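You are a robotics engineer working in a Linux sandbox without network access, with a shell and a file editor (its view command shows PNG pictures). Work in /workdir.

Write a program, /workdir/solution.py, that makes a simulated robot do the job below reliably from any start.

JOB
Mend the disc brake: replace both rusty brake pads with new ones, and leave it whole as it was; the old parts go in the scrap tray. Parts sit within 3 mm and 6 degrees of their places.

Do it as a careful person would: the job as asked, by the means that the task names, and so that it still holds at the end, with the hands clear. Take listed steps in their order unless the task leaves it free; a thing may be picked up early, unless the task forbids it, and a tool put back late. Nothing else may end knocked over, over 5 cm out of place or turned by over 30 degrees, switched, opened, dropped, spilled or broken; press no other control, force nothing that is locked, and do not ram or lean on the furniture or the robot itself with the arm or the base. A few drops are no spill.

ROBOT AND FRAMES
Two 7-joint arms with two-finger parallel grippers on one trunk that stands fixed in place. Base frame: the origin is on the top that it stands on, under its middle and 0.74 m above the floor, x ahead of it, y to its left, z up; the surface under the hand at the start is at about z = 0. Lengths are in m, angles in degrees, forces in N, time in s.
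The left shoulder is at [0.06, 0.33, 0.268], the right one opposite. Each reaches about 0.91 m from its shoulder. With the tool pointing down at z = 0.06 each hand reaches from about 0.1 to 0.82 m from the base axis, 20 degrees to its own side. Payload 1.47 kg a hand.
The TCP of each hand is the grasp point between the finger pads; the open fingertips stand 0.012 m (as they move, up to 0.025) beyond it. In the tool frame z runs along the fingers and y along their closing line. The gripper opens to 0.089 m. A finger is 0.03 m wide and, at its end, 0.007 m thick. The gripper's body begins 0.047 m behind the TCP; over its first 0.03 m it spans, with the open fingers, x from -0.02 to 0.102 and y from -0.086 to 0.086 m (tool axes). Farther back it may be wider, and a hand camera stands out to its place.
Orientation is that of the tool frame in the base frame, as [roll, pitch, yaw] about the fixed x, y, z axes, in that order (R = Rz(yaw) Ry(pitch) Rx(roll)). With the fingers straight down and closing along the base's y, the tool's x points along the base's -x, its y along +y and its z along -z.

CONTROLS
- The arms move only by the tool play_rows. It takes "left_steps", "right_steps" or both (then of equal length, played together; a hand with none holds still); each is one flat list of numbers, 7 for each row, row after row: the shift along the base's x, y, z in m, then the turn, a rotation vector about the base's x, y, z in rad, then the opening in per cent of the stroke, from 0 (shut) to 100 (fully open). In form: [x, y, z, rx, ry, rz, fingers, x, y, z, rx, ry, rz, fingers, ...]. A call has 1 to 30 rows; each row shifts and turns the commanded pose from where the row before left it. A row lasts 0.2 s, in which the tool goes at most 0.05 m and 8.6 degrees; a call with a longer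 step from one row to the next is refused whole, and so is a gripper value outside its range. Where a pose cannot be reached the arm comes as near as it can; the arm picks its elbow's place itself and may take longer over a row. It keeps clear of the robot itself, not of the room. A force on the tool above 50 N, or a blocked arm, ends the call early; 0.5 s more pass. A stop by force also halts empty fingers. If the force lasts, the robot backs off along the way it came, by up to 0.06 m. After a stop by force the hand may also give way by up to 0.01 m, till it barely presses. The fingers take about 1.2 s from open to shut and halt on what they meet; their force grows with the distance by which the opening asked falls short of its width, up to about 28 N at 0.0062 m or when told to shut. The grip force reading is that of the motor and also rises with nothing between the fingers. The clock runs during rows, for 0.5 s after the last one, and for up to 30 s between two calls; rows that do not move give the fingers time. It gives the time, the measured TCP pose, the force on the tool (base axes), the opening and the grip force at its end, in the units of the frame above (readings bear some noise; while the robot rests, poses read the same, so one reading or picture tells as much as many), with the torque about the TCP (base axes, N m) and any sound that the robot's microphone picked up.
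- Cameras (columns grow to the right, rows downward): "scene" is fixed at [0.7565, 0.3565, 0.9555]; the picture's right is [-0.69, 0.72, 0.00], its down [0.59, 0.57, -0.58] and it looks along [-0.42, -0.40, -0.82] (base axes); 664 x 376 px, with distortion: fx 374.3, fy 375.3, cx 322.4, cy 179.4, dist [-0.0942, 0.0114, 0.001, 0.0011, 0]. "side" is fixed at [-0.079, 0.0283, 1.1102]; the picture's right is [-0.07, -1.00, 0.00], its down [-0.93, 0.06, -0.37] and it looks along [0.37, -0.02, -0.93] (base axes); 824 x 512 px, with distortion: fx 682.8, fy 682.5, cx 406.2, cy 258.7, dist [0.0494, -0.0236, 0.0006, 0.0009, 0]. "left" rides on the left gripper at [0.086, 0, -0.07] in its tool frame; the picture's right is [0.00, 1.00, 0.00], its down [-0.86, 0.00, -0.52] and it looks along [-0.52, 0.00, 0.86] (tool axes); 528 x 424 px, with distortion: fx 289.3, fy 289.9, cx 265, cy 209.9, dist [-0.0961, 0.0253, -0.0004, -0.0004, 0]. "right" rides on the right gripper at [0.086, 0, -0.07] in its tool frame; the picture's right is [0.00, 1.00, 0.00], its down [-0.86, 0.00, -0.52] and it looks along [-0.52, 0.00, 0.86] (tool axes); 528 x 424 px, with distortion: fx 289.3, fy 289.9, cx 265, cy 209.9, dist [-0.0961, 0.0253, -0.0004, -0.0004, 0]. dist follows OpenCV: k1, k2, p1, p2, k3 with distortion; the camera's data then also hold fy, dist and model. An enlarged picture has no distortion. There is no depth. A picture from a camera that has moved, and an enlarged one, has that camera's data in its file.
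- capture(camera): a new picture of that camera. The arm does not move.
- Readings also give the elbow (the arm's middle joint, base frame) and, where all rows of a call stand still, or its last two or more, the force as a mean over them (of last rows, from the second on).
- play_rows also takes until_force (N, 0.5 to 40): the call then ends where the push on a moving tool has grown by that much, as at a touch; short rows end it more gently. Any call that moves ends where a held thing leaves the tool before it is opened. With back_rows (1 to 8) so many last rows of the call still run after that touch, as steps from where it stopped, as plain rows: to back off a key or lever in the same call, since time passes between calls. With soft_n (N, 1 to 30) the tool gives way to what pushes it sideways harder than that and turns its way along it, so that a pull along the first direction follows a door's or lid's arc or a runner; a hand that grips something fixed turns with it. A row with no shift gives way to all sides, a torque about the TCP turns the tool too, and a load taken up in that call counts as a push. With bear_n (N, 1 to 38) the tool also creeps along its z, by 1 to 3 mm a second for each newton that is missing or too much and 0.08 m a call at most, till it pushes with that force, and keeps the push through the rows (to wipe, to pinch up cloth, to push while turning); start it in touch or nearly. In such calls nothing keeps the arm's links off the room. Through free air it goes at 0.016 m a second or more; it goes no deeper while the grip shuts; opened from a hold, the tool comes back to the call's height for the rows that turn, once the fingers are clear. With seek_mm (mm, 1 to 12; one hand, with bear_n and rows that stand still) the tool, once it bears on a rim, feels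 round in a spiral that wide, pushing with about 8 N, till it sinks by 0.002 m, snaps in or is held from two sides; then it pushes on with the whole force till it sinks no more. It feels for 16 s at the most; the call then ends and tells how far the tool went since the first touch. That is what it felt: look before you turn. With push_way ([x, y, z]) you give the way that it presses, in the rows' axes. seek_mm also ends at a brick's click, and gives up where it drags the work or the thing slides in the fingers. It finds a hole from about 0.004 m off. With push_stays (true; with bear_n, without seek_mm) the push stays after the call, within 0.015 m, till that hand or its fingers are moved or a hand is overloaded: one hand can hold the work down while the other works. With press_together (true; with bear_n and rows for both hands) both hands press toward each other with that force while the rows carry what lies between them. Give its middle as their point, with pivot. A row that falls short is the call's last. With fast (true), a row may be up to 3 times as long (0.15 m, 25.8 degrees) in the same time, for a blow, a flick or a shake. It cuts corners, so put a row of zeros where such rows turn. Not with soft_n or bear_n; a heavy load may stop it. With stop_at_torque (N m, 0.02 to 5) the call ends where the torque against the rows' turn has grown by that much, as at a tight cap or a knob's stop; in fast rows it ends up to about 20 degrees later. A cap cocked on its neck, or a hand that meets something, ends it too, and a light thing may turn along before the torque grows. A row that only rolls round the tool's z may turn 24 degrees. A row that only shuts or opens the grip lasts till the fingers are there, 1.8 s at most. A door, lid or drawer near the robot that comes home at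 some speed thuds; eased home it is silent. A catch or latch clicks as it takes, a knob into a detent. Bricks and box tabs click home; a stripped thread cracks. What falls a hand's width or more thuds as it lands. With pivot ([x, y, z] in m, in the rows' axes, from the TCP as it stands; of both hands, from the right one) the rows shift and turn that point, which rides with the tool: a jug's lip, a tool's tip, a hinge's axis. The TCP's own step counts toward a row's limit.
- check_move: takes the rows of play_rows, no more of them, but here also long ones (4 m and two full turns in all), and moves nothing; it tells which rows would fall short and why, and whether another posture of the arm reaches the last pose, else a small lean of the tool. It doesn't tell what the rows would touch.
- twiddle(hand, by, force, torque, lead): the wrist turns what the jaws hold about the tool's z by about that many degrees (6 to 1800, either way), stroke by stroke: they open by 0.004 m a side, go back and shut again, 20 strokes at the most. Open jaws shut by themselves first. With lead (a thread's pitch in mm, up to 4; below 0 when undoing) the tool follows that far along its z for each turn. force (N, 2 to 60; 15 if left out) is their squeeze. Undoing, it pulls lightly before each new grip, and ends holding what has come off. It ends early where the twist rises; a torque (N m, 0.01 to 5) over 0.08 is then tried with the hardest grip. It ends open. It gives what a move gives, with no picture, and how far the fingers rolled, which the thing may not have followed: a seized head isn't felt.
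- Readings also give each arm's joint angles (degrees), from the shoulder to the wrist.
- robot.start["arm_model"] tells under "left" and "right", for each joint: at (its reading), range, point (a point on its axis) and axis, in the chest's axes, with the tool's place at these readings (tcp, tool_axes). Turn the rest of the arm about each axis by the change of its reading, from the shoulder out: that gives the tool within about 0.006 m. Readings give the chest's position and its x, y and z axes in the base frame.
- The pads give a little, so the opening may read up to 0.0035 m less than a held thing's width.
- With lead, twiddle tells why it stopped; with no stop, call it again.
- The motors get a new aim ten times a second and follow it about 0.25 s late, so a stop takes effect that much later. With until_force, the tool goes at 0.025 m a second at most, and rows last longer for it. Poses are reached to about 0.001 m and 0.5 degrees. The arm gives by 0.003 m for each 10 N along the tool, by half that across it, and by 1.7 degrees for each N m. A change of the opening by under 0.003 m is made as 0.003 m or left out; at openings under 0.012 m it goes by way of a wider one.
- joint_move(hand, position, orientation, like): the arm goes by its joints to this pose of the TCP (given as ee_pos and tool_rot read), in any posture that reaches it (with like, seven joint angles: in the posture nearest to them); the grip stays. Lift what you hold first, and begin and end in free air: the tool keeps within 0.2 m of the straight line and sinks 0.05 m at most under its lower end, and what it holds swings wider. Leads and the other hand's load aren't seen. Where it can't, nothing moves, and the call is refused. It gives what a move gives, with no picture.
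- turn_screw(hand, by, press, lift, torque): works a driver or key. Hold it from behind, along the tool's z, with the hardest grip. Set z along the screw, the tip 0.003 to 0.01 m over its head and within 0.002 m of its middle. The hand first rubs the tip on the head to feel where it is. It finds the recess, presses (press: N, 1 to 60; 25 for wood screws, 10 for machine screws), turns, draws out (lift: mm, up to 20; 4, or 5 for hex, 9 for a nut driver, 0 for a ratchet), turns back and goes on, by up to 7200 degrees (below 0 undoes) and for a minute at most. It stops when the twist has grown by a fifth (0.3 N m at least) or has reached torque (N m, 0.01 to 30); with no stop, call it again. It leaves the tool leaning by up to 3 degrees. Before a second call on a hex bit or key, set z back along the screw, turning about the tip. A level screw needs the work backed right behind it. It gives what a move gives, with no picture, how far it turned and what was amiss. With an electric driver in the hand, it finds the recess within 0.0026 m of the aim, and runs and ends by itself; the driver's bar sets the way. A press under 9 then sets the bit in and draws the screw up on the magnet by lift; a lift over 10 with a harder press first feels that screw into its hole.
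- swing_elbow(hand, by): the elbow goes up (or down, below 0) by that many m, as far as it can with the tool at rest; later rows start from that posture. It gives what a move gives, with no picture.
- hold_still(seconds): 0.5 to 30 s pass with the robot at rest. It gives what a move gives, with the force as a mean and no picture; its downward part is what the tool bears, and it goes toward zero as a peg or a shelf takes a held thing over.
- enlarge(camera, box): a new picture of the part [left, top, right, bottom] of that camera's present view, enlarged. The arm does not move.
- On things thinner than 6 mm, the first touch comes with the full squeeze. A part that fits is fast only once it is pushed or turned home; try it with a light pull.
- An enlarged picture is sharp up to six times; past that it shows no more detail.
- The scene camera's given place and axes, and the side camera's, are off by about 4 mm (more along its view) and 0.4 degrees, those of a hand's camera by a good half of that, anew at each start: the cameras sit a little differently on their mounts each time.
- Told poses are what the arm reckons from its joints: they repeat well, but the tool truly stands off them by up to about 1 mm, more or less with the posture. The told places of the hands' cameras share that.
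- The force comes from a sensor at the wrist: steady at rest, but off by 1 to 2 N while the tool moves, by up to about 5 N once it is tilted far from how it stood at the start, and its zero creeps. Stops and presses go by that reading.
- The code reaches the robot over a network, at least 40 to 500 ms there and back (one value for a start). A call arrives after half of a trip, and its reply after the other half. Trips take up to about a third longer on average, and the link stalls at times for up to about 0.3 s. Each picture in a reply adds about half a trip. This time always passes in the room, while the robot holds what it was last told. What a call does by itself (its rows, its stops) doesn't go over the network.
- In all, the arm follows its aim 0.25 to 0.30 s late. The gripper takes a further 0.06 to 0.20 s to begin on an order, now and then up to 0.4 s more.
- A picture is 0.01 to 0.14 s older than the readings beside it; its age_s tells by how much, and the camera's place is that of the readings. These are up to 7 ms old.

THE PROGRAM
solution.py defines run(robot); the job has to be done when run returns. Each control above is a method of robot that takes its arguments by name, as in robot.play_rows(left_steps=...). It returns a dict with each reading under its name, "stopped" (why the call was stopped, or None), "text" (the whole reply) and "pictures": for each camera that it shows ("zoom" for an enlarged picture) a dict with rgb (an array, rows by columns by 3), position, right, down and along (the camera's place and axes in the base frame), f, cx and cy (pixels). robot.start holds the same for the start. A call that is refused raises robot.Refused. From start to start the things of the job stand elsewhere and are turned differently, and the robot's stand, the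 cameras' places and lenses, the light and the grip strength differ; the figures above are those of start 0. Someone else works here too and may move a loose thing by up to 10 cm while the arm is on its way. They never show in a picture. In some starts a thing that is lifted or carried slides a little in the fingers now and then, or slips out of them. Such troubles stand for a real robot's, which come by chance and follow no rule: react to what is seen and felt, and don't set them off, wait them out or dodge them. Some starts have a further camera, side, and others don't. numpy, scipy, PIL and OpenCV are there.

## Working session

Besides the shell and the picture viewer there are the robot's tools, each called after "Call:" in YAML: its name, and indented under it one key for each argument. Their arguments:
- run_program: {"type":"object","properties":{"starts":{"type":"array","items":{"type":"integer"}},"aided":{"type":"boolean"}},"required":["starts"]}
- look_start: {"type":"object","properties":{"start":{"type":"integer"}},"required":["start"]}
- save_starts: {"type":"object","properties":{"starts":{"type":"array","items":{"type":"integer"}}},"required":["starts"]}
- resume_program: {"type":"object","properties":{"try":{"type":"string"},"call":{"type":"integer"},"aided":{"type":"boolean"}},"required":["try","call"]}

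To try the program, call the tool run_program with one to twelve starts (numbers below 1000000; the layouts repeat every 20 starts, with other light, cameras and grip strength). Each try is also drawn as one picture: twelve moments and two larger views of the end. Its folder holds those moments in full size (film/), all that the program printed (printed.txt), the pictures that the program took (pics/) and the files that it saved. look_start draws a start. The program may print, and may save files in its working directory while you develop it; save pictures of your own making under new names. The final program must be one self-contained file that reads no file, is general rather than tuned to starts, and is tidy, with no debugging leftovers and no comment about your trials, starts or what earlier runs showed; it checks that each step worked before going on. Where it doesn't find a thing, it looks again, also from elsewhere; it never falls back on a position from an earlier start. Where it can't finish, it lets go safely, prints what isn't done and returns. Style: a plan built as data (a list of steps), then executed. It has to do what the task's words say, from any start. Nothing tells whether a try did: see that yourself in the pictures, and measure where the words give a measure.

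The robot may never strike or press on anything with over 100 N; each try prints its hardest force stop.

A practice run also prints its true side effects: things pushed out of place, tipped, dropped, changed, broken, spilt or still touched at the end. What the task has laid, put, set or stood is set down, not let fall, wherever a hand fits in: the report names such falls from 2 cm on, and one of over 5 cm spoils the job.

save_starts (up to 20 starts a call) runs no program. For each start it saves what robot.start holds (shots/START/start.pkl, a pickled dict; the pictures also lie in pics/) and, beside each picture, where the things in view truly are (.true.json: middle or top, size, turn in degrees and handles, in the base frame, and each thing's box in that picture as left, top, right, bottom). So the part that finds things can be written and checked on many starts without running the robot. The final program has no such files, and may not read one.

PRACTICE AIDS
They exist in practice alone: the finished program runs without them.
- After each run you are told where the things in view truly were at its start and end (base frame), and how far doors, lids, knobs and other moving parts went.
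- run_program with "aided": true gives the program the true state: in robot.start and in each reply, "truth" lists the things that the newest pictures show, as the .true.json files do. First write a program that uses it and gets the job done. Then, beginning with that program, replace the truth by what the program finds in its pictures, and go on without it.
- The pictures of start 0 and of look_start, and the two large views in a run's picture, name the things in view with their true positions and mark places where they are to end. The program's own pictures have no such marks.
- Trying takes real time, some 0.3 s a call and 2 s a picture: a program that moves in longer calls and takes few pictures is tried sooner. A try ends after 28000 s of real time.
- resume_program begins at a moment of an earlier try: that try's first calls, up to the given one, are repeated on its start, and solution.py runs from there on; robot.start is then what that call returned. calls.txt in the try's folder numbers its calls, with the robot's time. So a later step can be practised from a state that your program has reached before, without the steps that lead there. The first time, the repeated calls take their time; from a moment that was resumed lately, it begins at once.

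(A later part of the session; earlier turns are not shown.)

```bash
cd /workdir && cat lib0.py dev.py t_s.py mont.py; cat solution.py | tail -60; ls runs
```

```text
import numpy as np, cv2, pickle
from scipy.spatial.transform import Rotation as Rot

def rpy(a): return Rot.from_euler('xyz', a, degrees=True).as_matrix()
def Rz(a): return Rot.from_euler('z', a, degrees=True).as_matrix()
def Ry(a): return Rot.from_euler('y', a, degrees=True).as_matrix()
def Rx(a): return Rot.from_euler('x', a, degrees=True).as_matrix()
DOWN = np.diag([-1., 1., -1.])

class Bot:
    def __init__(s, robot):
        s.r = robot; s.last = robot.start; s.n=0
        s.cmd = {h: s.pose(h) for h in ('left', 'right')}
        s.g = {h: float(np.clip(s.last[h+'_gripper_width']/0.089*100,0,100)) for h in ('left','right')}
        for h in s.g:
            if s.last[h+'_finger_force']>10: s.g[h]=0
    def pose(s, h):
        return np.array(s.last[h + '_ee_pos'], float), rpy(s.last[h + '_tool_rot'])
    def show(s,h,tag=''):
        l=s.last
        print(tag,h,'t',l['clock'],l[h+'_ee_pos'],l[h+'_tool_rot'],'F',l[h+'_force'],'T',l[h+'_ft_torque'],'w',l[h+'_gripper_width'],l[h+'_finger_force'],'stop',l['stopped'],flush=True)
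    def move(s, h, p=None, R=None, g=None, step=0.04, turn=8, resync=False, **kw):
        if resync: s.cmd[h]=s.pose(h)
        p0, R0 = s.cmd[h]
        p = p0 if p is None else np.array(p, float); R = R0 if R is None else R
        if g is not None: s.g[h] = g
        rv = Rot.from_matrix(R @ R0.T).as_rotvec()
        n = max(1, int(np.ceil(max(np.linalg.norm(p - p0) / step, np.degrees(np.linalg.norm(rv)) / turn))))
        row = list((p - p0) / n) + list(rv / n) + [s.g[h]]
        while n > 0:
            k = min(n, 30); n -= k
            s.last = s.r.play_rows(**{h + '_steps': [float(x) for x in row] * k}, **kw)
            if s.last['stopped']: break
        s.cmd[h] = s.pose(h) if (s.last['stopped'] or kw) else (p, R)
        return s.last
    def snap(s, cam, name, box=None):
        if box is None:
            r = s.r.capture(camera=cam); p = r['pictures'][cam]
        else:
            r = s.r.enlarge(camera=cam, box=[int(x) for x in box]); p = r['pictures']['zoom']
        p=dict(p); p['truth']=r.get('truth'); p['state']={k:v for k,v in r.items() if k not in('pictures','truth')}
        pickle.dump(p, open(name + '.pkl', 'wb')); cv2.imwrite(name + '.png', p['rgb'][:, :, ::-1])
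        return p
    def zoom(s, cam, name, P, k):
        p0, R0 = s.pose(cam)
        c = R0.T @ (np.array(P) - p0) - np.array([0.086, 0, -0.07])
        x, y, z = c[1], c @ [-0.8558, 0, -0.5173], c @ [-0.5173, 0, 0.8558]
        u, v = 265 + 289.3 * x / z, 210 + 289.3 * y / z
        w, h = 528 / k / 2, 424 / k / 2
        u = np.clip(u, w, 528 - w); v = np.clip(v, h, 424 - h)
        return s.snap(cam, name, [u - w, v - h, u + w, v + h])
import glob,pickle,json,sys
for f in sorted(glob.glob('/workdir/src/*.py')): exec(compile(open(f).read(),f,'exec'))
np.set_printoptions(precision=4,suppress=True,linewidth=170)
from mont import mont
def load(f): return pickle.load(open(f,'rb'))
def draw(view,model,P,scale=2,reach=None,im=None,col=(0,255,255)):
    if im is None:
        im=cv2.resize(np.clip(view.rgb[:,:,::-1]*255,0,255).astype(np.uint8),None,fx=scale,fy=scale,interpolation=cv2.INTER_CUBIC)
    for e in model:
        w=e.placed(P); px=view.project(w.at[w.seen_from(view.origin)])
        for u in px: cv2.circle(im,tuple(int(round(x)) for x in (u+0.5)*scale-0.5),1,col,-1)
    return im
def par(P):
    return np.r_[P[:3,3]*1000,Rotation.from_matrix(P[:3,:3]).as_euler('xyz',degrees=True)].round(2)
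def adjust(make,p0,data,iters=3,reach=0.001,reg=1e-3):
    """refine model parameters; data = list of (view, placement)"""
    p=np.array(p0,float)
    for it in range(iters):
        J=[];r=[]
        m0=make(p); ms=[make(p+1e-6*e) for e in np.eye(len(p))]
        for view,P in data:
            for k,e in enumerate(m0):
                at,n,px,_=find_edges(view,e,P,reach)
                if not len(at): continue
                idx=[np.argmin(np.abs(e.at-a).sum(1)) for a in at]
                f=lambda m:np.sum((view.project(carry(P,m[k].at[idx]))-px)*n,1)
                r0=f(m0); r.append(r0); J.append(np.stack([(f(m)-r0)/1e-6 if len(m[k].at)==len(e.at) else 0*r0 for m in ms],1))
        J=np.vstack(J);r=np.concatenate(r); w=1/(1+r**2/1.0)**2
        p-=np.linalg.solve(J.T@(J*w[:,None])+np.eye(len(p))*reg*1e9,J.T@(w*r))
    return p,np.median(np.abs(r))
def truthB(s):
    th={}
    for f in glob.glob(f'/workdir/shots/{s%20}/pics/*.true.json'):
        for t in json.load(open(f))['things']: th.setdefault(t['name'],{})[tuple(t.get('centre',t.get('top')))]=t
    B=np.mean(list(th['rusty brake pad']),0)*[1,1,0]
    return B,th
def calib(s,h):
    names={'left':['surveyL','calL1'],'right':['surveyR','calR1','dish','tray']}[h]
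    return camera_shift([load(f'/workdir/runs/008_start{s}/{n}.pkl') for n in names])[0]
def ortho(view,P,yr,zr,res=0.0002,x=0):
    ys=np.arange(yr[0],yr[1],res); zs=np.arange(zr[1],zr[0],-res)
    Y,Z=np.meshgrid(ys,zs); pts=carry(P,np.stack([0*Y+x,Y,Z],-1)); px=view.project(pts).astype(np.float32)
    im=cv2.remap(np.clip(view.rgb[:,:,::-1]**0.7*255,0,255).astype(np.uint8),px[...,0],px[...,1],cv2.INTER_CUBIC)
    for y in np.arange(-0.2,0.2,0.01):
        u=int(round((y-yr[0])/res)); cv2.line(im,(u,0),(u,8),(255,0,0)); cv2.putText(im,'%d'%round(y*1000),(u-8,20),0,0.35,(255,0,0))
        w=int(round((zr[1]-y)/res)); cv2.line(im,(0,w),(8,w),(255,0,0)); cv2.putText(im,'%d'%round(y*1000),(10,w+3),0,0.35,(255,0,0))
    return im
def gain_of(p):
    m=np.median(p['rgb'][:250].reshape(-1,3),0); return m.mean()/m
_c={}
def V(s,n,run='008',h=None):
    h=h or ('left' if n in('surveyL','calL','calL1','rack') else 'right')
    if (s,h) not in _c: _c[s,h]=(calib(s,h),gain_of(load(f'/workdir/runs/008_start{s}/survey{h[0].upper()}.pkl')))
    return View(load(f'/workdir/runs/{run}_start{s}/{n}.pkl'),*_c[s,h])
from dev import *
import time
def err(P,c,yaw,per=360): return ' %5.1f %5.1f %5.1f'%((P[0,3]-c[0])*1e3,(P[1,3]-c[1])*1e3,wrap(heading(P[:3,0])-yaw,-per/2,per))
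for s in range(10):
    B,th=truthB(s); out=f'{s}'
    t0=time.time()
    for n in('surveyR','surveyL','calR'):
        r=CALIPER.search(V(s,n),pose(),range(-30,31,6),(0.35,0),0.4,2)
        out+=' |C'+(err(r[0][0],B,0)+' %.2f'%r[0][1] if r else '')
    tr=list(th['scrap tray inside'].values())[0]
    for n in('surveyR','tray'):
        r=TRAY.search(V(s,n),pose(),range(0,180,6),(0.4,-0.25),0.35)
        out+=' |T'+err(r[0][0],tr['top'],tr['yaw'],180)+' %.2f'%r[0][1]
    print(out); out=' '
    for n in('surveyR','dish'):
        r=DISH.search(V(s,n),pose(),range(0,360,5),(0.3,-0.25),0.3,6)
        D=B+[-.12,-.265,0]
        out+=' |D'+err(r[0][0],D,90,180)+' %.2f'%r[0][1]+' (%.2f)'%max([x[1] for x in r if np.linalg.norm(x[0][:2,3]-D[:2])>0.03]+[0])
    pads=[pose((c[0],c[1],0.01),t['yaw']+90)@pose((-0.005,0,0)) for c,t in th['new brake pad'].items()]
    for n in('surveyL','rack'):
        r=pad_pattern(green).search(V(s,n),pose((0,0,.01)),range(0,180,5),(0.3,0.25),0.3,3)
        for P,sc in r:
            Q=min(pads,key=lambda Q:gap_between(P,Q)); out+=' |P'+err(P,Q[:3,3],heading(Q[:3,0]),180)+' %.2f'%sc
    print(out,'%.1fs'%(time.time()-t0))
import sys,cv2,numpy as np
def mont(files,out,cols=3,scale=1.0):
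    ims=[cv2.imread(f) if isinstance(f,str) else f for f in files]
    ims=[cv2.resize(i,None,fx=scale,fy=scale,interpolation=cv2.INTER_CUBIC if scale>1 else cv2.INTER_AREA) for i in ims]
    H=max(i.shape[0] for i in ims);W=max(i.shape[1] for i in ims)
    rows=(len(ims)+cols-1)//cols
    o=np.zeros((rows*H,cols*W,3),np.uint8)
    for k,i in enumerate(ims): o[k//cols*H:k//cols*H+i.shape[0],k%cols*W:k%cols*W+i.shape[1]]=i
    cv2.imwrite(out,o)
if __name__=='__main__':
    mont(sys.argv[3:],'v/a.png',int(sys.argv[1]),float(sys.argv[2]))
    def pose(s, h):
        return np.array(s.last[h + '_ee_pos'], float), rpy(s.last[h + '_tool_rot'])
    def show(s,h,tag=''):
        l=s.last
        print(tag,h,'t',l['clock'],l[h+'_ee_pos'],l[h+'_tool_rot'],'F',l[h+'_force'],'T',l[h+'_ft_torque'],'w',l[h+'_gripper_width'],l[h+'_finger_force'],'stop',l['stopped'],flush=True)
    def move(s, h, p=None, R=None, g=None, step=0.04, turn=8, resync=False, **kw):
        if resync: s.cmd[h]=s.pose(h)
        p0, R0 = s.cmd[h]
        p = p0 if p is None else np.array(p, float); R = R0 if R is None else R
        if g is not None: s.g[h] = g
        rv = Rot.from_matrix(R @ R0.T).as_rotvec()
        n = max(1, int(np.ceil(max(np.linalg.norm(p - p0) / step, np.degrees(np.linalg.norm(rv)) / turn))))
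        row = list((p - p0) / n) + list(rv / n) + [s.g[h]]
        while n > 0:
            k = min(n, 30); n -= k
            s.last = s.r.play_rows(**{h + '_steps': [float(x) for x in row] * k}, **kw)
            if s.last['stopped']: break
        s.cmd[h] = s.pose(h) if (s.last['stopped'] or kw) else (p, R)
        return s.last
    def snap(s, cam, name, box=None):
        if box is None:
            r = s.r.capture(camera=cam); p = r['pictures'][cam]
        else:
            r = s.r.enlarge(camera=cam, box=[int(x) for x in box]); p = r['pictures']['zoom']
        p=dict(p); p['truth']=r.get('truth'); p['state']={k:v for k,v in r.items() if k not in('pictures','truth')}
        pickle.dump(p, open(name + '.pkl', 'wb')); cv2.imwrite(name + '.png', p['rgb'][:, :, ::-1])
        return p
    def zoom(s, cam, name, P, k):
        p0, R0 = s.pose(cam)
        c = R0.T @ (np.array(P) - p0) - np.array([0.086, 0, -0.07])
        x, y, z = c[1], c @ [-0.8558, 0, -0.5173], c @ [-0.5173, 0, 0.8558]
        u, v = 265 + 289.3 * x / z, 210 + 289.3 * y / z
        w, h = 528 / k / 2, 424 / k / 2
        u = np.clip(u, w, 528 - w); v = np.clip(v, h, 424 - h)
        return s.snap(cam, name, [u - w, v - h, u + w, v + h])

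def run(robot):
    b = Bot(robot)
    known={}
    def note(tr):
        for t in tr or []: known.setdefault(t['name'],{})[tuple(t.get('centre',t.get('top')))]=t
    note(robot.start['truth'])
    S=Ry(20)@DOWN
    b.move('left',[0.32,0.32,0.40],S,g=100); b.move('right',[0.32,-0.22,0.40],S,g=100)
    note(b.snap('left','surveyL')['truth']); note(b.snap('right','surveyR')['truth'])
    B=np.mean(list(known['rusty brake pad']),0)*[1,1,0]
    K=np.mean(list(known['new brake pad']),0)*[1,1,0]
    yaw=[t['yaw'] for t in known['new brake pad'].values() if t['yaw']<0][0]+90
    b.move('right',B+[-0.015,0,0.27],Ry(-15)@DOWN); b.snap('right','calR1'); b.zoom('right','calR',B+[-0.02,0,0.15],1.5)
    D=np.array(list(known['pin dish'])[0])*[1,1,0]
    b.move('right',D+[0,-0.07,0.26],Rz(-90)@Ry(10)@DOWN); b.snap('right','dish')
    T=np.array(list(known['scrap tray inside'])[0])*[1,1,0]
    b.move('right',T+[0,-0.05,0.28],Rz(-90)@Ry(20)@DOWN); b.snap('right','tray')
    b.move('right',[0.32,-0.32,0.40],S); b.show('right')
    b.move('left',B+[-0.015,0,0.29],Ry(-20)@DOWN); b.show('left'); b.snap('left','calL1'); b.zoom('left','calL',B+[-0.02,0,0.15],1.5)
    b.move('left',[0.32,0.25,0.33],DOWN)
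    if K[0]<0.30:
        b.move('left',[0.32,0.25,0.33],Rz(90)@DOWN); yaw+=180
    R=Rz(yaw)@Ry(-15)@DOWN
    b.move('left',K+[0,0,0.33],R);b.move('left',K+[0,0,0.21],R); b.show('left'); b.zoom('left','rack',K+[0,0,0.07],1.5)
002_start0
003_start0
004_start0
005_start0
006_start0
007_start0
008_start0
008_start1
008_start2
008_start3
008_start4
008_start5
008_start6
008_start7
008_start8
008_start9
```

View /workdir/start0/pics/000_side.png

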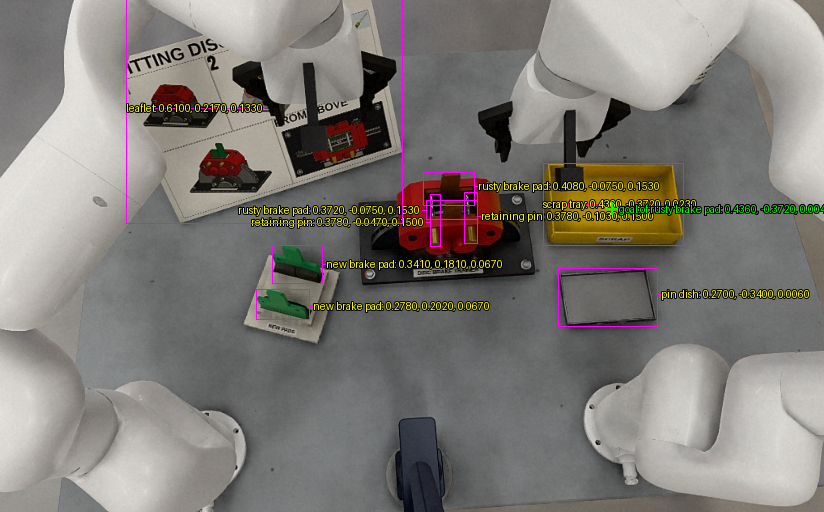

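```bash
cd /workdir && ls runs/003_start0 runs/004_start0 runs/006_start0 runs/007_start0; cat runs/003_start0/printed.txt | cut -c1-260 | head -60; cat lst.py; python3 lst.py | cut -c1-250
```

```text
runs/003_start0:
calls.txt
dish-1.pkl
dish-1.png
dish1.pkl
dish1.png
film
film.png
grip-1.pkl
grip-1.png
grip1.pkl
grip1.png
holes.pkl
holes.png
out-1.pkl
out-1.png
out1.pkl
out1.png
pics
printed.txt
sidepin.pkl
sidepin.png
solution.py
top.pkl
top.png

runs/004_start0:
calls.txt
face0.pkl
face0.png
face1.pkl
face1.png
face2.pkl
face2.png
film
film.png
over0.pkl
over0.png
over1.pkl
over1.png
own0.pkl
own0.png
own1.pkl
own1.png
pics
printed.txt
solution.py
top.pkl
top.png
top2.pkl
top2.png
tray0.pkl
tray0.png
tray1.pkl
tray1.png

runs/006_start0:
calls.txt
done0.pkl
done0.png
done1.pkl
done1.png
film
film.png
hover0.pkl
hover0.png
hover1.pkl
hover1.png
pics
printed.txt
rack0.pkl
rack0.png
rack1.pkl
rack1.png
solution.py

runs/007_start0:
calls.txt
done0.pkl
done0.png
done1.pkl
done1.png
film
film.png
hov0.pkl
hov0.png
hov1.pkl
hov1.png
pics
printed.txt
solution.py
at right t 7.0 [0.3318, -0.1034, 0.1685] [179.9, 0.0, 179.8] F [0.0, 0.2, 0.1] T [-0.03, 0.0, 0.0] w 0.0308 0.1 stop None
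grip right t 8.4 [0.3318, -0.1032, 0.1685] [179.9, 0.0, 179.9] F [-0.1, 0.8, 0.0] T [0.03, -0.02, 0.05] w 0.0141 28.3 stop None
pull right t 9.8 [0.3309, -0.103, 0.1686] [179.8, 0.2, 179.7] F [7.6, 1.2, 0.0] T [0.04, -0.03, 0.06] w 0.0141 28.6 stop None
pull right t 11.0 [0.3274, -0.103, 0.1686] [179.8, 0.2, 179.7] F [8.7, 1.4, -0.1] T [0.02, -0.01, 0.09] w 0.0141 27.9 stop None
pull right t 12.2 [0.3233, -0.103, 0.1684] [179.8, 0.2, 179.7] F [8.8, 0.8, -0.4] T [0.05, 0.02, 0.07] w 0.0141 28.1 stop None
pull right t 13.4 [0.3197, -0.1027, 0.1687] [179.8, 0.2, 179.6] F [9.1, 0.6, -0.1] T [0.04, 0.06, 0.05] w 0.0141 27.7 stop None
pull right t 15.4 [0.2816, -0.1029, 0.1682] [179.9, 0.0, 179.7] F [0.3, -0.1, -0.3] T [0.02, 0.05, 0.0] w 0.0141 27.7 stop None
pull right t 18.0 [0.237, -0.1027, 0.1683] [179.9, 0.1, 179.8] F [0.1, -0.1, -0.4] T [0.02, 0.02, 0.0] w 0.0141 27.6 stop None
     {'name': 'retaining pin', 'centre': [0.378, -0.047, 0.15], 'size': [0.014, 0.014, 0.105], 'yaw': -90.0, 'tilt': 90, 'foot_top_z': [0.143, 0.157]}
     {'name': 'retaining pin', 'centre': [0.284, -0.103, 0.15], 'size': [0.014, 0.014, 0.105], 'yaw': -90.0, 'tilt': 90, 'foot_top_z': [0.143, 0.157]}
     {'name': 'pin dish', 'centre': [0.27, -0.34, 0.006], 'size': [0.15, 0.09, 0.012], 'yaw': -90.0, 'tilt': 0, 'foot_top_z': [0.0, 0.012]}
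down right t 30.3 [0.2504, -0.3047, 0.0295] [180.0, 0.1, 90.2] F [0.3, -0.1, 0.4] T [0.04, 0.02, 0.0] w 0.0141 28.2 stop stopped in row 7 (right hand): the force on the tool changed by as much as was asked; the commanded pose now lies on the row's line, as far
open right t 31.5 [0.2504, -0.3047, 0.0295] [180.0, 0.1, 90.2] F [0.0, -0.1, -0.1] T [0.03, -0.01, 0.01] w 0.0243 0.0 stop None
     {'name': 'retaining pin', 'centre': [0.378, -0.047, 0.15], 'size': [0.014, 0.014, 0.105], 'yaw': -90.0, 'tilt': 90, 'foot_top_z': [0.143, 0.157]}
     {'name': 'retaining pin', 'centre': [0.252, -0.352, 0.01], 'size': [0.014, 0.014, 0.105], 'yaw': -180.0, 'tilt': 87, 'foot_top_z': [-0.002, 0.021]}
     {'name': 'pin dish', 'centre': [0.27, -0.34, 0.006], 'size': [0.15, 0.09, 0.012], 'yaw': -90.0, 'tilt': 0, 'foot_top_z': [0.0, 0.012]}
at right t 41.3 [0.3322, -0.0472, 0.1678] [180.0, 0.1, 179.6] F [-0.1, -0.3, 0.0] T [0.04, -0.02, -0.01] w 0.0315 0.0 stop None
grip right t 43.0 [0.3322, -0.047, 0.1678] [179.9, 0.1, 179.7] F [0.3, 1.0, -0.1] T [0.04, 0.02, 0.07] w 0.0141 27.5 stop None
pull right t 44.3 [0.3322, -0.0469, 0.1676] [179.8, 0.3, 179.5] F [9.1, 2.6, 0.1] T [0.06, 0.01, 0.16] w 0.0141 27.8 stop None
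pull right t 45.5 [0.3299, -0.0468, 0.168] [179.7, 0.4, 179.5] F [12.1, 3.8, -0.2] T [0.11, -0.02, 0.25] w 0.0141 27.9 stop None
pull right t 46.7 [0.3256, -0.0469, 0.1681] [179.7, 0.4, 179.6] F [12.0, 3.9, 0.0] T [0.11, -0.01, 0.26] w 0.0141 27.7 stop None
pull right t 47.9 [0.3221, -0.0471, 0.1683] [179.7, 0.4, 179.6] F [12.4, 3.8, -0.1] T [0.06, 0.0, 0.25] w 0.0141 28.0 stop None
pull right t 50.0 [0.2824, -0.0474, 0.1686] [179.9, 0.2, 179.7] F [0.4, 1.2, 0.1] T [0.02, -0.02, 0.08] w 0.0141 27.4 stop None
pull right t 52.6 [0.2373, -0.0469, 0.1679] [-180.0, 0.1, 179.5] F [0.3, -0.1, -0.2] T [0.02, 0.06, -0.02] w 0.0141 27.7 stop None
down right t 59.4 [0.3006, -0.3049, 0.037] [179.8, 0.0, 90.1] F [0.3, -0.1, 0.4] T [0.02, 0.0, 0.0] w 0.0141 27.7 stop stopped in row 3 (right hand): the force on the tool changed by as much as was asked; the commanded pose now lies on the row's line, as far a
open right t 60.6 [0.3005, -0.3049, 0.0371] [179.8, 0.0, 89.6] F [-0.2, 0.4, 0.4] T [-0.02, 0.02, 0.0] w 0.0243 0.2 stop None
     {'name': 'retaining pin', 'centre': [0.294, -0.351, 0.01], 'size': [0.014, 0.014, 0.105], 'yaw': 172.0, 'tilt': 87, 'foot_top_z': [-0.002, 0.022]}
     {'name': 'retaining pin', 'centre': [0.253, -0.351, 0.01], 'size': [0.014, 0.014, 0.105], 'yaw': -180.0, 'tilt': 87, 'foot_top_z': [-0.002, 0.021]}
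     {'name': 'pin dish', 'centre': [0.27, -0.34, 0.006], 'size': [0.15, 0.09, 0.012], 'yaw': -90.0, 'tilt': 0, 'foot_top_z': [0.0, 0.012]}
import json,pickle,glob
for s in range(20):
    d=pickle.load(open(f'shots/{s}/start.pkl','rb'))
    th={}
    for f in glob.glob(f'shots/{s}/pics/*.true.json'):
        for t in json.load(open(f))['things']:
            th[(t['name'],tuple(t.get('centre',t.get('top'))))]=t
    print('---',s,{c:p['rgb'].shape[:2] for c,p in d['pictures'].items()},d['left_ee_pos'],d['right_ee_pos'],d['chest position'], 'scene',d['pictures']['scene']['position'], 'f',d['pictures']['left']['f'])
    for k in sorted(th):
        t=th[k]; print('   ',t['name'],k[1],t['size'],t['yaw'],t.get('tilt'))
--- 0 {'scene': (376, 664), 'right': (424, 528), 'left': (424, 528), 'side': (512, 824)} [0.3805, 0.0927, 0.4469] [0.3519, -0.1711, 0.3837] [-0.0002, -0.0001, 0.268] scene [0.7565 0.3565 0.9555] f 289.3
    leaflet (0.61, 0.217, 0.133) [0.42, 0.193, 0.265] -74.0 0
    new brake pad (0.278, 0.202, 0.067) [0.08, 0.015, 0.114] -108.0 0
    new brake pad (0.341, 0.181, 0.067) [0.08, 0.015, 0.114] 72.0 0
    pin dish (0.27, -0.34, 0.006) [0.15, 0.09, 0.012] -90.0 0
    retaining pin (0.378, -0.103, 0.15) [0.014, 0.014, 0.105] -90.0 90
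    retaining pin (0.378, -0.047, 0.15) [0.014, 0.014, 0.105] -90.0 90
    rusty brake pad (0.372, -0.075, 0.153) [0.08, 0.015, 0.114] -90.0 0
    rusty brake pad (0.408, -0.075, 0.153) [0.08, 0.015, 0.114] 90.0 0
    scrap tray (0.436, -0.372, 0.023) [0.22, 0.135, 0.045] -95.0 0
    scrap tray inside (0.436, -0.372, 0.004) [0.21, 0.124] -95.0 None
--- 1 {'scene': (376, 664), 'right': (424, 528), 'left': (424, 528), 'side': (512, 824)} [0.3565, 0.2949, 0.345] [0.3185, -0.0333, 0.416] [-0.0, -0.0, 0.268] scene [ 0.8929 -0.8032  1.1116] f 289.3
    leaflet (0.677, 0.425, 0.133) [0.42, 0.193, 0.265] -89.0 0
    new brake pad (0.194, 0.218, 0.067) [0.08, 0.015, 0.114] -54.0 0
    new brake pad (0.248, 0.256, 0.067) [0.08, 0.015, 0.114] 126.0 0
    pad holder (0.215, 0.233, 0.014) [0.13, 0.13, 0.028] -54.0 0
    pin dish (0.27, -0.19, 0.006) [0.15, 0.09, 0.012] -90.0 0
    retaining pin (0.378, 0.047, 0.15) [0.014, 0.014, 0.105] -90.0 90
    retaining pin (0.378, 0.103, 0.15) [0.014, 0.014, 0.105] -90.0 90
    rusty brake pad (0.372, 0.075, 0.153) [0.08, 0.015, 0.114] -90.0 0
    rusty brake pad (0.408, 0.075, 0.153) [0.08, 0.015, 0.114] 90.0 0
    scrap tray inside (0.496, -0.245, 0.004) [0.21, 0.124] -107.0 None
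--- 2 {'scene': (376, 664), 'right': (424, 528), 'left': (424, 528), 'side': (512, 824)} [0.3166, 0.2303, 0.3924] [0.3785, -0.1012, 0.3863] [-0.0, -0.0002, 0.268] scene [ 0.7874 -0.5638  0.8787] f 289.3
    new brake pad (0.329, 0.284, 0.067) [0.08, 0.015, 0.114] -77.0 0
    new brake pad (0.393, 0.299, 0.067) [0.08, 0.015, 0.114] 103.0 0
    pad holder (0.354, 0.29, 0.014) [0.13, 0.13, 0.028] -77.0 0
    pin dish (0.27, -0.24, 0.006) [0.15, 0.09, 0.012] -90.0 0
    retaining pin (0.378, -0.003, 0.15) [0.014, 0.014, 0.105] -90.0 90
    retaining pin (0.378, 0.053, 0.15) [0.014, 0.014, 0.105] -90.0 90
    rusty brake pad (0.372, 0.025, 0.153) [0.08, 0.015, 0.114] -90.0 0
    rusty brake pad (0.408, 0.025, 0.153) [0.08, 0.015, 0.114] 90.0 0
    scrap tray (0.48, -0.287, 0.023) [0.22, 0.135, 0.045] -94.0 0
    scrap tray inside (0.48, -0.287, 0.004) [0.21, 0.124] -94.0 None
--- 3 {'scene': (376, 664), 'right': (424, 528), 'left': (424, 528), 'side': (512, 824)} [0.3191, 0.2278, 0.4243] [0.3847, -0.072, 0.3526] [0.0, -0.0001, 0.2681] scene [0.6923 0.4577 1.0373] f 289.3
    brake fluid bottle (0.66, -0.295, 0.109) [0.1, 0.056, 0.217] -98.0 0
    leaflet (0.532, 0.385, 0.133) [0.42, 0.193, 0.265] -69.0 0
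    new brake pad (0.239, 0.283, 0.067) [0.08, 0.015, 0.114] -97.0 0
    new brake pad (0.305, 0.275, 0.067) [0.08, 0.015, 0.114] 83.0 0
    pad holder (0.265, 0.28, 0.014) [0.13, 0.13, 0.028] -97.0 0
    pin dish (0.22, -0.24, 0.006) [0.15, 0.09, 0.012] -90.0 0
    retaining pin (0.328, -0.003, 0.15) [0.014, 0.014, 0.105] -90.0 90
    retaining pin (0.328, 0.053, 0.15) [0.014, 0.014, 0.105] -90.0 90
    rusty brake pad (0.322, 0.025, 0.153) [0.08, 0.015, 0.114] -90.0 0
    rusty brake pad (0.358, 0.025, 0.153) [0.08, 0.015, 0.114] 90.0 0
    scrap tray (0.418, -0.277, 0.023) [0.22, 0.135, 0.045] -104.0 0
    scrap tray inside (0.418, -0.277, 0.004) [0.21, 0.124] -104.0 None
--- 4 {'scene': (376, 664), 'right': (424, 528), 'left': (424, 528), 'side': (512, 824)} [0.3492, 0.3038, 0.3774] [0.5265, -0.088, 0.3624] [-0.0, 0.0, 0.2682] scene [ 0.0915 -0.4451  1.0322] f 289.3
    brake cleaner can (0.68, -0.395, 0.097) [0.066, 0.066, 0.194] -76.0 0
    brake fluid bottle (0.71, -0.245, 0.109) [0.1, 0.056, 0.217] -98.0 0
    leaflet (0.666, 0.417, 0.133) [0.42, 0.193, 0.265] -85.0 0
    new brake pad (0.361, 0.34, 0.067) [0.08, 0.015, 0.114] -53.0 0
    new brake pad (0.414, 0.38, 0.067) [0.08, 0.015, 0.114] 127.0 0
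    pad holder (0.382, 0.356, 0.014) [0.13, 0.13, 0.028] -53.0 0
    retaining pin (0.378, 0.047, 0.15) [0.014, 0.014, 0.105] -90.0 90
    retaining pin (0.378, 0.103, 0.15) [0.014, 0.014, 0.105] -90.0 90
    rusty brake pad (0.372, 0.075, 0.153) [0.08, 0.015, 0.114] -90.0 0
    rusty brake pad (0.408, 0.075, 0.153) [0.08, 0.015, 0.114] 90.0 0
    scrap tray (0.459, -0.257, 0.023) [0.22, 0.135, 0.045] -85.0 0
    scrap tray inside (0.459, -0.257, 0.004) [0.21, 0.124] -85.0 None
--- 5 {'scene': (376, 664), 'right': (424, 528), 'left': (424, 528), 'side': (512, 824)} [0.3205, 0.2248, 0.4471] [0.3748, -0.1143, 0.4237] [0.0001, 0.0003, 0.2681] scene [ 0.4717 -0.8223  0.77  ] f 289.3
    new brake pad (0.201, 0.245, 0.067) [0.08, 0.015, 0.114] -80.0 0
    new brake pad (0.266, 0.256, 0.067) [0.08, 0.015, 0.114] 100.0 0
    pad holder (0.226, 0.249, 0.014) [0.13, 0.13, 0.028] -80.0 0
    retaining pin (0.378, -0.003, 0.15) [0.014, 0.014, 0.105] -90.0 90
    retaining pin (0.378, 0.053, 0.15) [0.014, 0.014, 0.105] -90.0 90
    rusty brake pad (0.372, 0.025, 0.153) [0.08, 0.015, 0.114] -90.0 0
    rusty brake pad (0.408, 0.025, 0.153) [0.08, 0.015, 0.114] 90.0 0
    scrap tray inside (0.495, -0.268, 0.004) [0.21, 0.124] -51.0 None
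--- 6 {'scene': (376, 664), 'right': (424, 528), 'left': (424, 528), 'side': (512, 824)} [0.3549, 0.1654, 0.3818] [0.3652, -0.1415, 0.4243] [-0.0, -0.0001, 0.2679] scene [0.7193 0.8691 1.1728] f 289.3
    leaflet (0.563, 0.306, 0.133) [0.42, 0.193, 0.265] -78.0 0
    new brake pad (0.174, 0.239, 0.067) [0.08, 0.015, 0.114] -75.0 0
    new brake pad (0.238, 0.256, 0.067) [0.08, 0.015, 0.114] 105.0 0
    pad holder (0.199, 0.246, 0.014) [0.13, 0.13, 0.028] -75.0 0
    retaining pin (0.328, -0.053, 0.15) [0.014, 0.014, 0.105] -90.0 90
    retaining pin (0.328, 0.003, 0.15) [0.014, 0.014, 0.105] -90.0 90
    rusty brake pad (0.322, -0.025, 0.153) [0.08, 0.015, 0.114] -90.0 0
    rusty brake pad (0.358, -0.025, 0.153) [0.08, 0.015, 0.114] 90.0 0
    scrap tray inside (0.438, -0.355, 0.004) [0.21, 0.124] -74.0 None
--- 7 {'scene': (376, 664), 'right': (424, 528), 'left': (424, 528), 'side': (512, 824)} [0.371, 0.1275, 0.3459] [0.3426, -0.1898, 0.4435] [0.0002, -0.0002, 0.2681] scene [0.5956 0.5912 0.9   ] f 289.3
    leaflet (0.568, 0.242, 0.133) [0.42, 0.193, 0.265] -78.0 0
    new brake pad (0.218, 0.186, 0.067) [0.08, 0.015, 0.114] -55.0 0
    new brake pad (0.272, 0.224, 0.067) [0.08, 0.015, 0.114] 125.0 0
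    pad holder (0.239, 0.201, 0.014) [0.13, 0.13, 0.028] -55.0 0
    retaining pin (0.378, -0.103, 0.15) [0.014, 0.014, 0.105] -90.0 90
    retaining pin (0.378, -0.047, 0.15) [0.014, 0.014, 0.105] -90.0 90
    rusty brake pad (0.372, -0.075, 0.153) [0.08, 0.015, 0.114] -90.0 0
    rusty brake pad (0.408, -0.075, 0.153) [0.08, 0.015, 0.114] 90.0 0
    scrap tray inside (0.44, -0.349, 0.004) [0.21, 0.124] -89.0 None
--- 8 {'scene': (376, 664), 'right': (424, 528), 'left': (424, 528), 'side': (512, 824)} [0.3852, 0.2567, 0.347] [0.368, -0.1343, 0.4455] [-0.0001, 0.0001, 0.2681] scene [-0.5623 -0.8948  1.5049] f 289.3
    leaflet (0.615, 0.347, 0.133) [0.42, 0.193, 0.265] -92.0 0
    new brake pad (0.222, 0.266, 0.067) [0.08, 0.015, 0.114] -113.0 0
    new brake pad (0.283, 0.24, 0.067) [0.08, 0.015, 0.114] 67.0 0
    pad holder (0.246, 0.255, 0.014) [0.13, 0.13, 0.028] -113.0 0
    retaining pin (0.378, -0.003, 0.15) [0.014, 0.014, 0.105] -90.0 90
    retaining pin (0.378, 0.053, 0.15) [0.014, 0.014, 0.105] -90.0 90
    rusty brake pad (0.372, 0.025, 0.153) [0.08, 0.015, 0.114] -90.0 0
    rusty brake pad (0.408, 0.025, 0.153) [0.08, 0.015, 0.114] 90.0 0
    scrap tray inside (0.421, -0.313, 0.004) [0.21, 0.124] -83.0 None
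--- 9 {'scene': (376, 664), 'right': (424, 528), 'left': (424, 528), 'side': (512, 824)} [0.3669, 0.1363, 0.4101] [0.3677, -0.1344, 0.4174] [-0.0, 0.0001, 0.268] scene [1.1339 0.0884 0.8012] f 289.3
    leaflet (0.567, 0.335, 0.133) [0.42, 0.193, 0.265] -90.0 0
    new brake pad (0.291, 0.283, 0.067) [0.08, 0.015, 0.114] -115.0 0
    new brake pad (0.351, 0.255, 0.067) [0.08, 0.015, 0.114] 65.0 0
    pad holder (0.315, 0.272, 0.014) [0.13, 0.13, 0.028] -115.0 0
    retaining pin (0.328, -0.053, 0.15) [0.014, 0.014, 0.105] -90.0 90
    retaining pin (0.328, 0.003, 0.15) [0.014, 0.014, 0.105] -90.0 90
    rusty brake pad (0.322, -0.025, 0.153) [0.08, 0.015, 0.114] -90.0 0
    rusty brake pad (0.358, -0.025, 0.153) [0.08, 0.015, 0.114] 90.0 0
    scrap tray (0.435, -0.313, 0.023) [0.22, 0.135, 0.045] -61.0 0
    scrap tray inside (0.435, -0.313, 0.004) [0.21, 0.124] -61.0 None
--- 10 {'scene': (376, 664), 'right': (424, 528), 'left': (424, 528), 'side': (512, 824)} [0.3762, 0.1082, 0.4105] [0.3595, -0.1547, 0.387] [0.0001, -0.0002, 0.2681] scene [ 0.5698 -0.5932  0.9939] f 289.3
    leaflet (0.662, 0.205, 0.133) [0.42, 0.193, 0.265] -87.0 0
    new brake pad (0.366, 0.224, 0.067) [0.08, 0.015, 0.114] -93.0 0
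    new brake pad (0.432, 0.221, 0.067) [0.08, 0.015, 0.114] 87.0 0
    pad holder (0.392, 0.223, 0.014) [0.13, 0.13, 0.028] -93.0 0
    pin dish (0.27, -0.34, 0.006) [0.15, 0.09, 0.012] -90.0 0
    retaining pin (0.378, -0.103, 0.15) [0.014, 0.014, 0.105] -90.0 90
    retaining pin (0.378, -0.047, 0.15) [0.014, 0.014, 0.105] -90.0 90
    rusty brake pad (0.372, -0.075, 0.153) [0.08, 0.015, 0.114] -90.0 0
    rusty brake pad (0.408, -0.075, 0.153) [0.08, 0.015, 0.114] 90.0 0
    scrap tray (0.494, -0.338, 0.023) [0.22, 0.135, 0.045] -83.0 0
    scrap tray inside (0.494, -0.338, 0.004) [0.21, 0.124] -83.0 None
--- 11 {'scene': (376, 664), 'right': (424, 528), 'left': (424, 528), 'side': (512, 824)} [0.3161, 0.2322, 0.403] [0.4559, -0.0823, 0.3941] [0.0, -0.0002, 0.2678] scene [ 1.0602 -0.0609  0.9313] f 289.3
    brake fluid bottle (0.71, -0.295, 0.109) [0.1, 0.056, 0.217] -98.0 0
    leaflet (0.565, 0.359, 0.133) [0.42, 0.193, 0.265] -78.0 0
    new brake pad (0.212, 0.263, 0.067) [0.08, 0.015, 0.114] -73.0 0
    new brake pad (0.275, 0.282, 0.067) [0.08, 0.015, 0.114] 107.0 0
    pad holder (0.237, 0.27, 0.014) [0.13, 0.13, 0.028] -73.0 0
    retaining pin (0.378, -0.003, 0.15) [0.014, 0.014, 0.105] -90.0 90
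    retaining pin (0.378, 0.053, 0.15) [0.014, 0.014, 0.105] -90.0 90
    rusty brake pad (0.372, 0.025, 0.153) [0.08, 0.015, 0.114] -90.0 0
    rusty brake pad (0.408, 0.025, 0.153) [0.08, 0.015, 0.114] 90.0 0
    scrap tray (0.519, -0.26, 0.023) [0.22, 0.135, 0.045] -56.0 0
    scrap tray inside (0.519, -0.26, 0.004) [0.21, 0.124] -56.0 None
--- 12 {'scene': (376, 664), 'right': (424, 528), 'left': (424, 528), 'side': (512, 824)} [0.4808, 0.0933, 0.3539] [0.3147, -0.2329, 0.4197] [-0.0001, 0.0, 0.2683] scene [0.0027 1.1242 0.919 ] f 289.3
    leaflet (0.631, 0.219, 0.133) [0.42, 0.193, 0.265] -99.0 0
    new brake pad (0.205, 0.109, 0.067) [0.08, 0.015, 0.114] -67.0 0
    new brake pad (0.266, 0.134, 0.067) [0.08, 0.015, 0.114] 113.0 0
    pad holder (0.229, 0.119, 0.014) [0.13, 0.13, 0.028] -67.0 0
    pin dish (0.27, -0.34, 0.006) [0.15, 0.09, 0.012] -90.0 0
    retaining pin (0.378, -0.103, 0.15) [0.014, 0.014, 0.105] -90.0 90
    retaining pin (0.378, -0.047, 0.15) [0.014, 0.014, 0.105] -90.0 90
    rusty brake pad (0.372, -0.075, 0.153) [0.08, 0.015, 0.114] -90.0 0
    rusty brake pad (0.408, -0.075, 0.153) [0.08, 0.015, 0.114] 90.0 0
    scrap tray inside (0.538, -0.332, 0.004) [0.21, 0.124] -99.0 None
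--- 13 {'scene': (376, 664), 'right': (424, 528), 'left': (424, 528), 'side': (512, 824)} [0.3684, 0.1331, 0.4013] [0.3765, -0.1074, 0.4083] [-0.0, -0.0001, 0.268] scene [ 0.2898 -0.844   0.7678] f 289.3
    leaflet (0.574, 0.263, 0.133) [0.42, 0.193, 0.265] -86.0 0
    new brake pad (0.322, 0.277, 0.067) [0.08, 0.015, 0.114] -67.0 0
    new brake pad (0.383, 0.302, 0.067) [0.08, 0.015, 0.114] 113.0 0
    pad holder (0.346, 0.287, 0.014) [0.13, 0.13, 0.028] -67.0 0
    retaining pin (0.328, -0.053, 0.15) [0.014, 0.014, 0.105] -90.0 90
    retaining pin (0.328, 0.003, 0.15) [0.014, 0.014, 0.105] -90.0 90
    rusty brake pad (0.322, -0.025, 0.153) [0.08, 0.015, 0.114] -90.0 0
    rusty brake pad (0.358, -0.025, 0.153) [0.08, 0.015, 0.114] 90.0 0
    scrap tray inside (0.372, -0.363, 0.004) [0.21, 0.124] -87.0 None
--- 14 {'scene': (376, 664), 'right': (424, 528), 'left': (424, 528), 'side': (512, 824)} [0.3313, 0.2091, 0.4152] [0.3738, -0.1168, 0.4439] [-0.0001, -0.0001, 0.2681] scene [-0.1411 -0.3629  1.0396] f 289.3
    new brake pad (0.28, 0.275, 0.067) [0.08, 0.015, 0.114] -105.0 0
    new brake pad (0.343, 0.257, 0.067) [0.08, 0.015, 0.114] 75.0 0
    pad holder (0.305, 0.268, 0.014) [0.13, 0.13, 0.028] -105.0 0
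    retaining pin (0.378, -0.003, 0.15) [0.014, 0.014, 0.105] -90.0 90
    retaining pin (0.378, 0.053, 0.15) [0.014, 0.014, 0.105] -90.0 90
    rusty brake pad (0.372, 0.025, 0.153) [0.08, 0.015, 0.114] -90.0 0
    rusty brake pad (0.408, 0.025, 0.153) [0.08, 0.015, 0.114] 90.0 0
    scrap tray inside (0.433, -0.277, 0.004) [0.21, 0.124] -107.0 None
--- 15 {'scene': (376, 664), 'right': (424, 528), 'left': (424, 528), 'side': (512, 824)} [0.2999, 0.2515, 0.4273] [0.318, -0.0433, 0.4037] [-0.0001, 0.0, 0.2681] scene [-0.654   0.8337  0.8771] f 289.3
    new brake pad (0.262, 0.361, 0.067) [0.08, 0.015, 0.114] -121.0 0
    new brake pad (0.318, 0.327, 0.067) [0.08, 0.015, 0.114] 59.0 0
    pad holder (0.284, 0.348, 0.014) [0.13, 0.13, 0.028] -121.0 0
    pin dish (0.22, -0.19, 0.006) [0.15, 0.09, 0.012] -90.0 0
    retaining pin (0.328, 0.047, 0.15) [0.014, 0.014, 0.105] -90.0 90
    retaining pin (0.328, 0.103, 0.15) [0.014, 0.014, 0.105] -90.0 90
    rusty brake pad (0.322, 0.075, 0.153) [0.08, 0.015, 0.114] -90.0 0
    rusty brake pad (0.358, 0.075, 0.153) [0.08, 0.015, 0.114] 90.0 0
    scrap tray (0.506, -0.092, 0.023) [0.22, 0.135, 0.045] -89.0 0
    scrap tray inside (0.506, -0.092, 0.004) [0.21, 0.124] -89.0 None
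--- 16 {'scene': (376, 664), 'right': (424, 528), 'left': (424, 528), 'side': (512, 824)} [0.3719, 0.1224, 0.4208] [0.348, -0.1787, 0.3909] [-0.0, 0.0, 0.268] scene [ 0.9617 -0.2328  0.8848] f 289.3
    leaflet (0.501, 0.243, 0.133) [0.42, 0.193, 0.265] -82.0 0
    new brake pad (0.236, 0.216, 0.067) [0.08, 0.015, 0.114] -119.0 0
    new brake pad (0.294, 0.183, 0.067) [0.08, 0.015, 0.114] 61.0 0
    pad holder (0.259, 0.203, 0.014) [0.13, 0.13, 0.028] -119.0 0
    retaining pin (0.278, -0.103, 0.15) [0.014, 0.014, 0.105] -90.0 90
    retaining pin (0.278, -0.047, 0.15) [0.014, 0.014, 0.105] -90.0 90
    rusty brake pad (0.272, -0.075, 0.153) [0.08, 0.015, 0.114] -90.0 0
    rusty brake pad (0.308, -0.075, 0.153) [0.08, 0.015, 0.114] 90.0 0
    scrap tray (0.427, -0.338, 0.023) [0.22, 0.135, 0.045] -99.0 0
    scrap tray inside (0.427, -0.338, 0.004) [0.21, 0.124] -99.0 None
--- 17 {'scene': (376, 664), 'right': (424, 528), 'left': (424, 528), 'side': (512, 824)} [0.3518, 0.1723, 0.3997] [0.3693, -0.13, 0.3462] [-0.0001, 0.0002, 0.268] scene [0.0759 0.8702 0.7171] f 289.3
    brake fluid bottle (0.66, -0.295, 0.109) [0.1, 0.056, 0.217] -98.0 0
    leaflet (0.599, 0.271, 0.133) [0.42, 0.193, 0.265] -95.0 0
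    new brake pad (0.177, 0.226, 0.067) [0.08, 0.015, 0.114] -107.0 0
    new brake pad (0.241, 0.207, 0.067) [0.08, 0.015, 0.114] 73.0 0
    pad holder (0.202, 0.219, 0.014) [0.13, 0.13, 0.028] -107.0 0
    pin dish (0.22, -0.24, 0.006) [0.15, 0.09, 0.012] -90.0 0
    retaining pin (0.328, -0.003, 0.15) [0.014, 0.014, 0.105] -90.0 90
    retaining pin (0.328, 0.053, 0.15) [0.014, 0.014, 0.105] -90.0 90
    rusty brake pad (0.322, 0.025, 0.153) [0.08, 0.015, 0.114] -90.0 0
    rusty brake pad (0.358, 0.025, 0.153) [0.08, 0.015, 0.114] 90.0 0
    scrap tray (0.397, -0.289, 0.023) [0.22, 0.135, 0.045] -112.0 0
    scrap tray inside (0.397, -0.289, 0.004) [0.21, 0.124] -112.0 None
--- 18 {'scene': (376, 664), 'right': (424, 528), 'left': (424, 528), 'side': (512, 824)} [0.3472, 0.1802, 0.4209] [0.3786, -0.1024, 0.4284] [0.0, -0.0001, 0.2681] scene [0.6259 0.5616 1.0368] f 289.3
    new brake pad (0.191, 0.18, 0.067) [0.08, 0.015, 0.114] -53.0 0
    new brake pad (0.243, 0.22, 0.067) [0.08, 0.015, 0.114] 127.0 0
    pad holder (0.211, 0.196, 0.014) [0.13, 0.13, 0.028] -53.0 0
    retaining pin (0.378, -0.003, 0.15) [0.014, 0.014, 0.105] -90.0 90
    retaining pin (0.378, 0.053, 0.15) [0.014, 0.014, 0.105] -90.0 90
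    rusty brake pad (0.372, 0.025, 0.153) [0.08, 0.015, 0.114] -90.0 0
    rusty brake pad (0.408, 0.025, 0.153) [0.08, 0.015, 0.114] 90.0 0
    scrap tray inside (0.506, -0.278, 0.004) [0.21, 0.124] -66.0 None
--- 19 {'scene': (376, 664), 'right': (424, 528), 'left': (424, 528), 'side': (512, 824)} [0.3207, 0.225, 0.448] [0.3758, -0.1085, 0.3944] [-0.0001, 0.0001, 0.2679] scene [0.6848 0.4688 1.0443] f 289.3
    new brake pad (0.245, 0.284, 0.067) [0.08, 0.015, 0.114] -109.0 0
    new brake pad (0.307, 0.263, 0.067) [0.08, 0.015, 0.114] 71.0 0
    pad holder (0.269, 0.275, 0.014) [0.13, 0.13, 0.028] -109.0 0
    pin dish (0.27, -0.24, 0.006) [0.15, 0.09, 0.012] -90.0 0
    retaining pin (0.378, -0.003, 0.15) [0.014, 0.014, 0.105] -90.0 90
    retaining pin (0.378, 0.053, 0.15) [0.014, 0.014, 0.105] -90.0 90
    rusty brake pad (0.372, 0.025, 0.153) [0.08, 0.015, 0.114] -90.0 0
    rusty brake pad (0.408, 0.025, 0.153) [0.08, 0.015, 0.114] 90.0 0
    scrap tray (0.508, -0.284, 0.023) [0.22, 0.135, 0.045] -61.0 0
    scrap tray inside (0.508, -0.284, 0.004) [0.21, 0.124] -61.0 None
```

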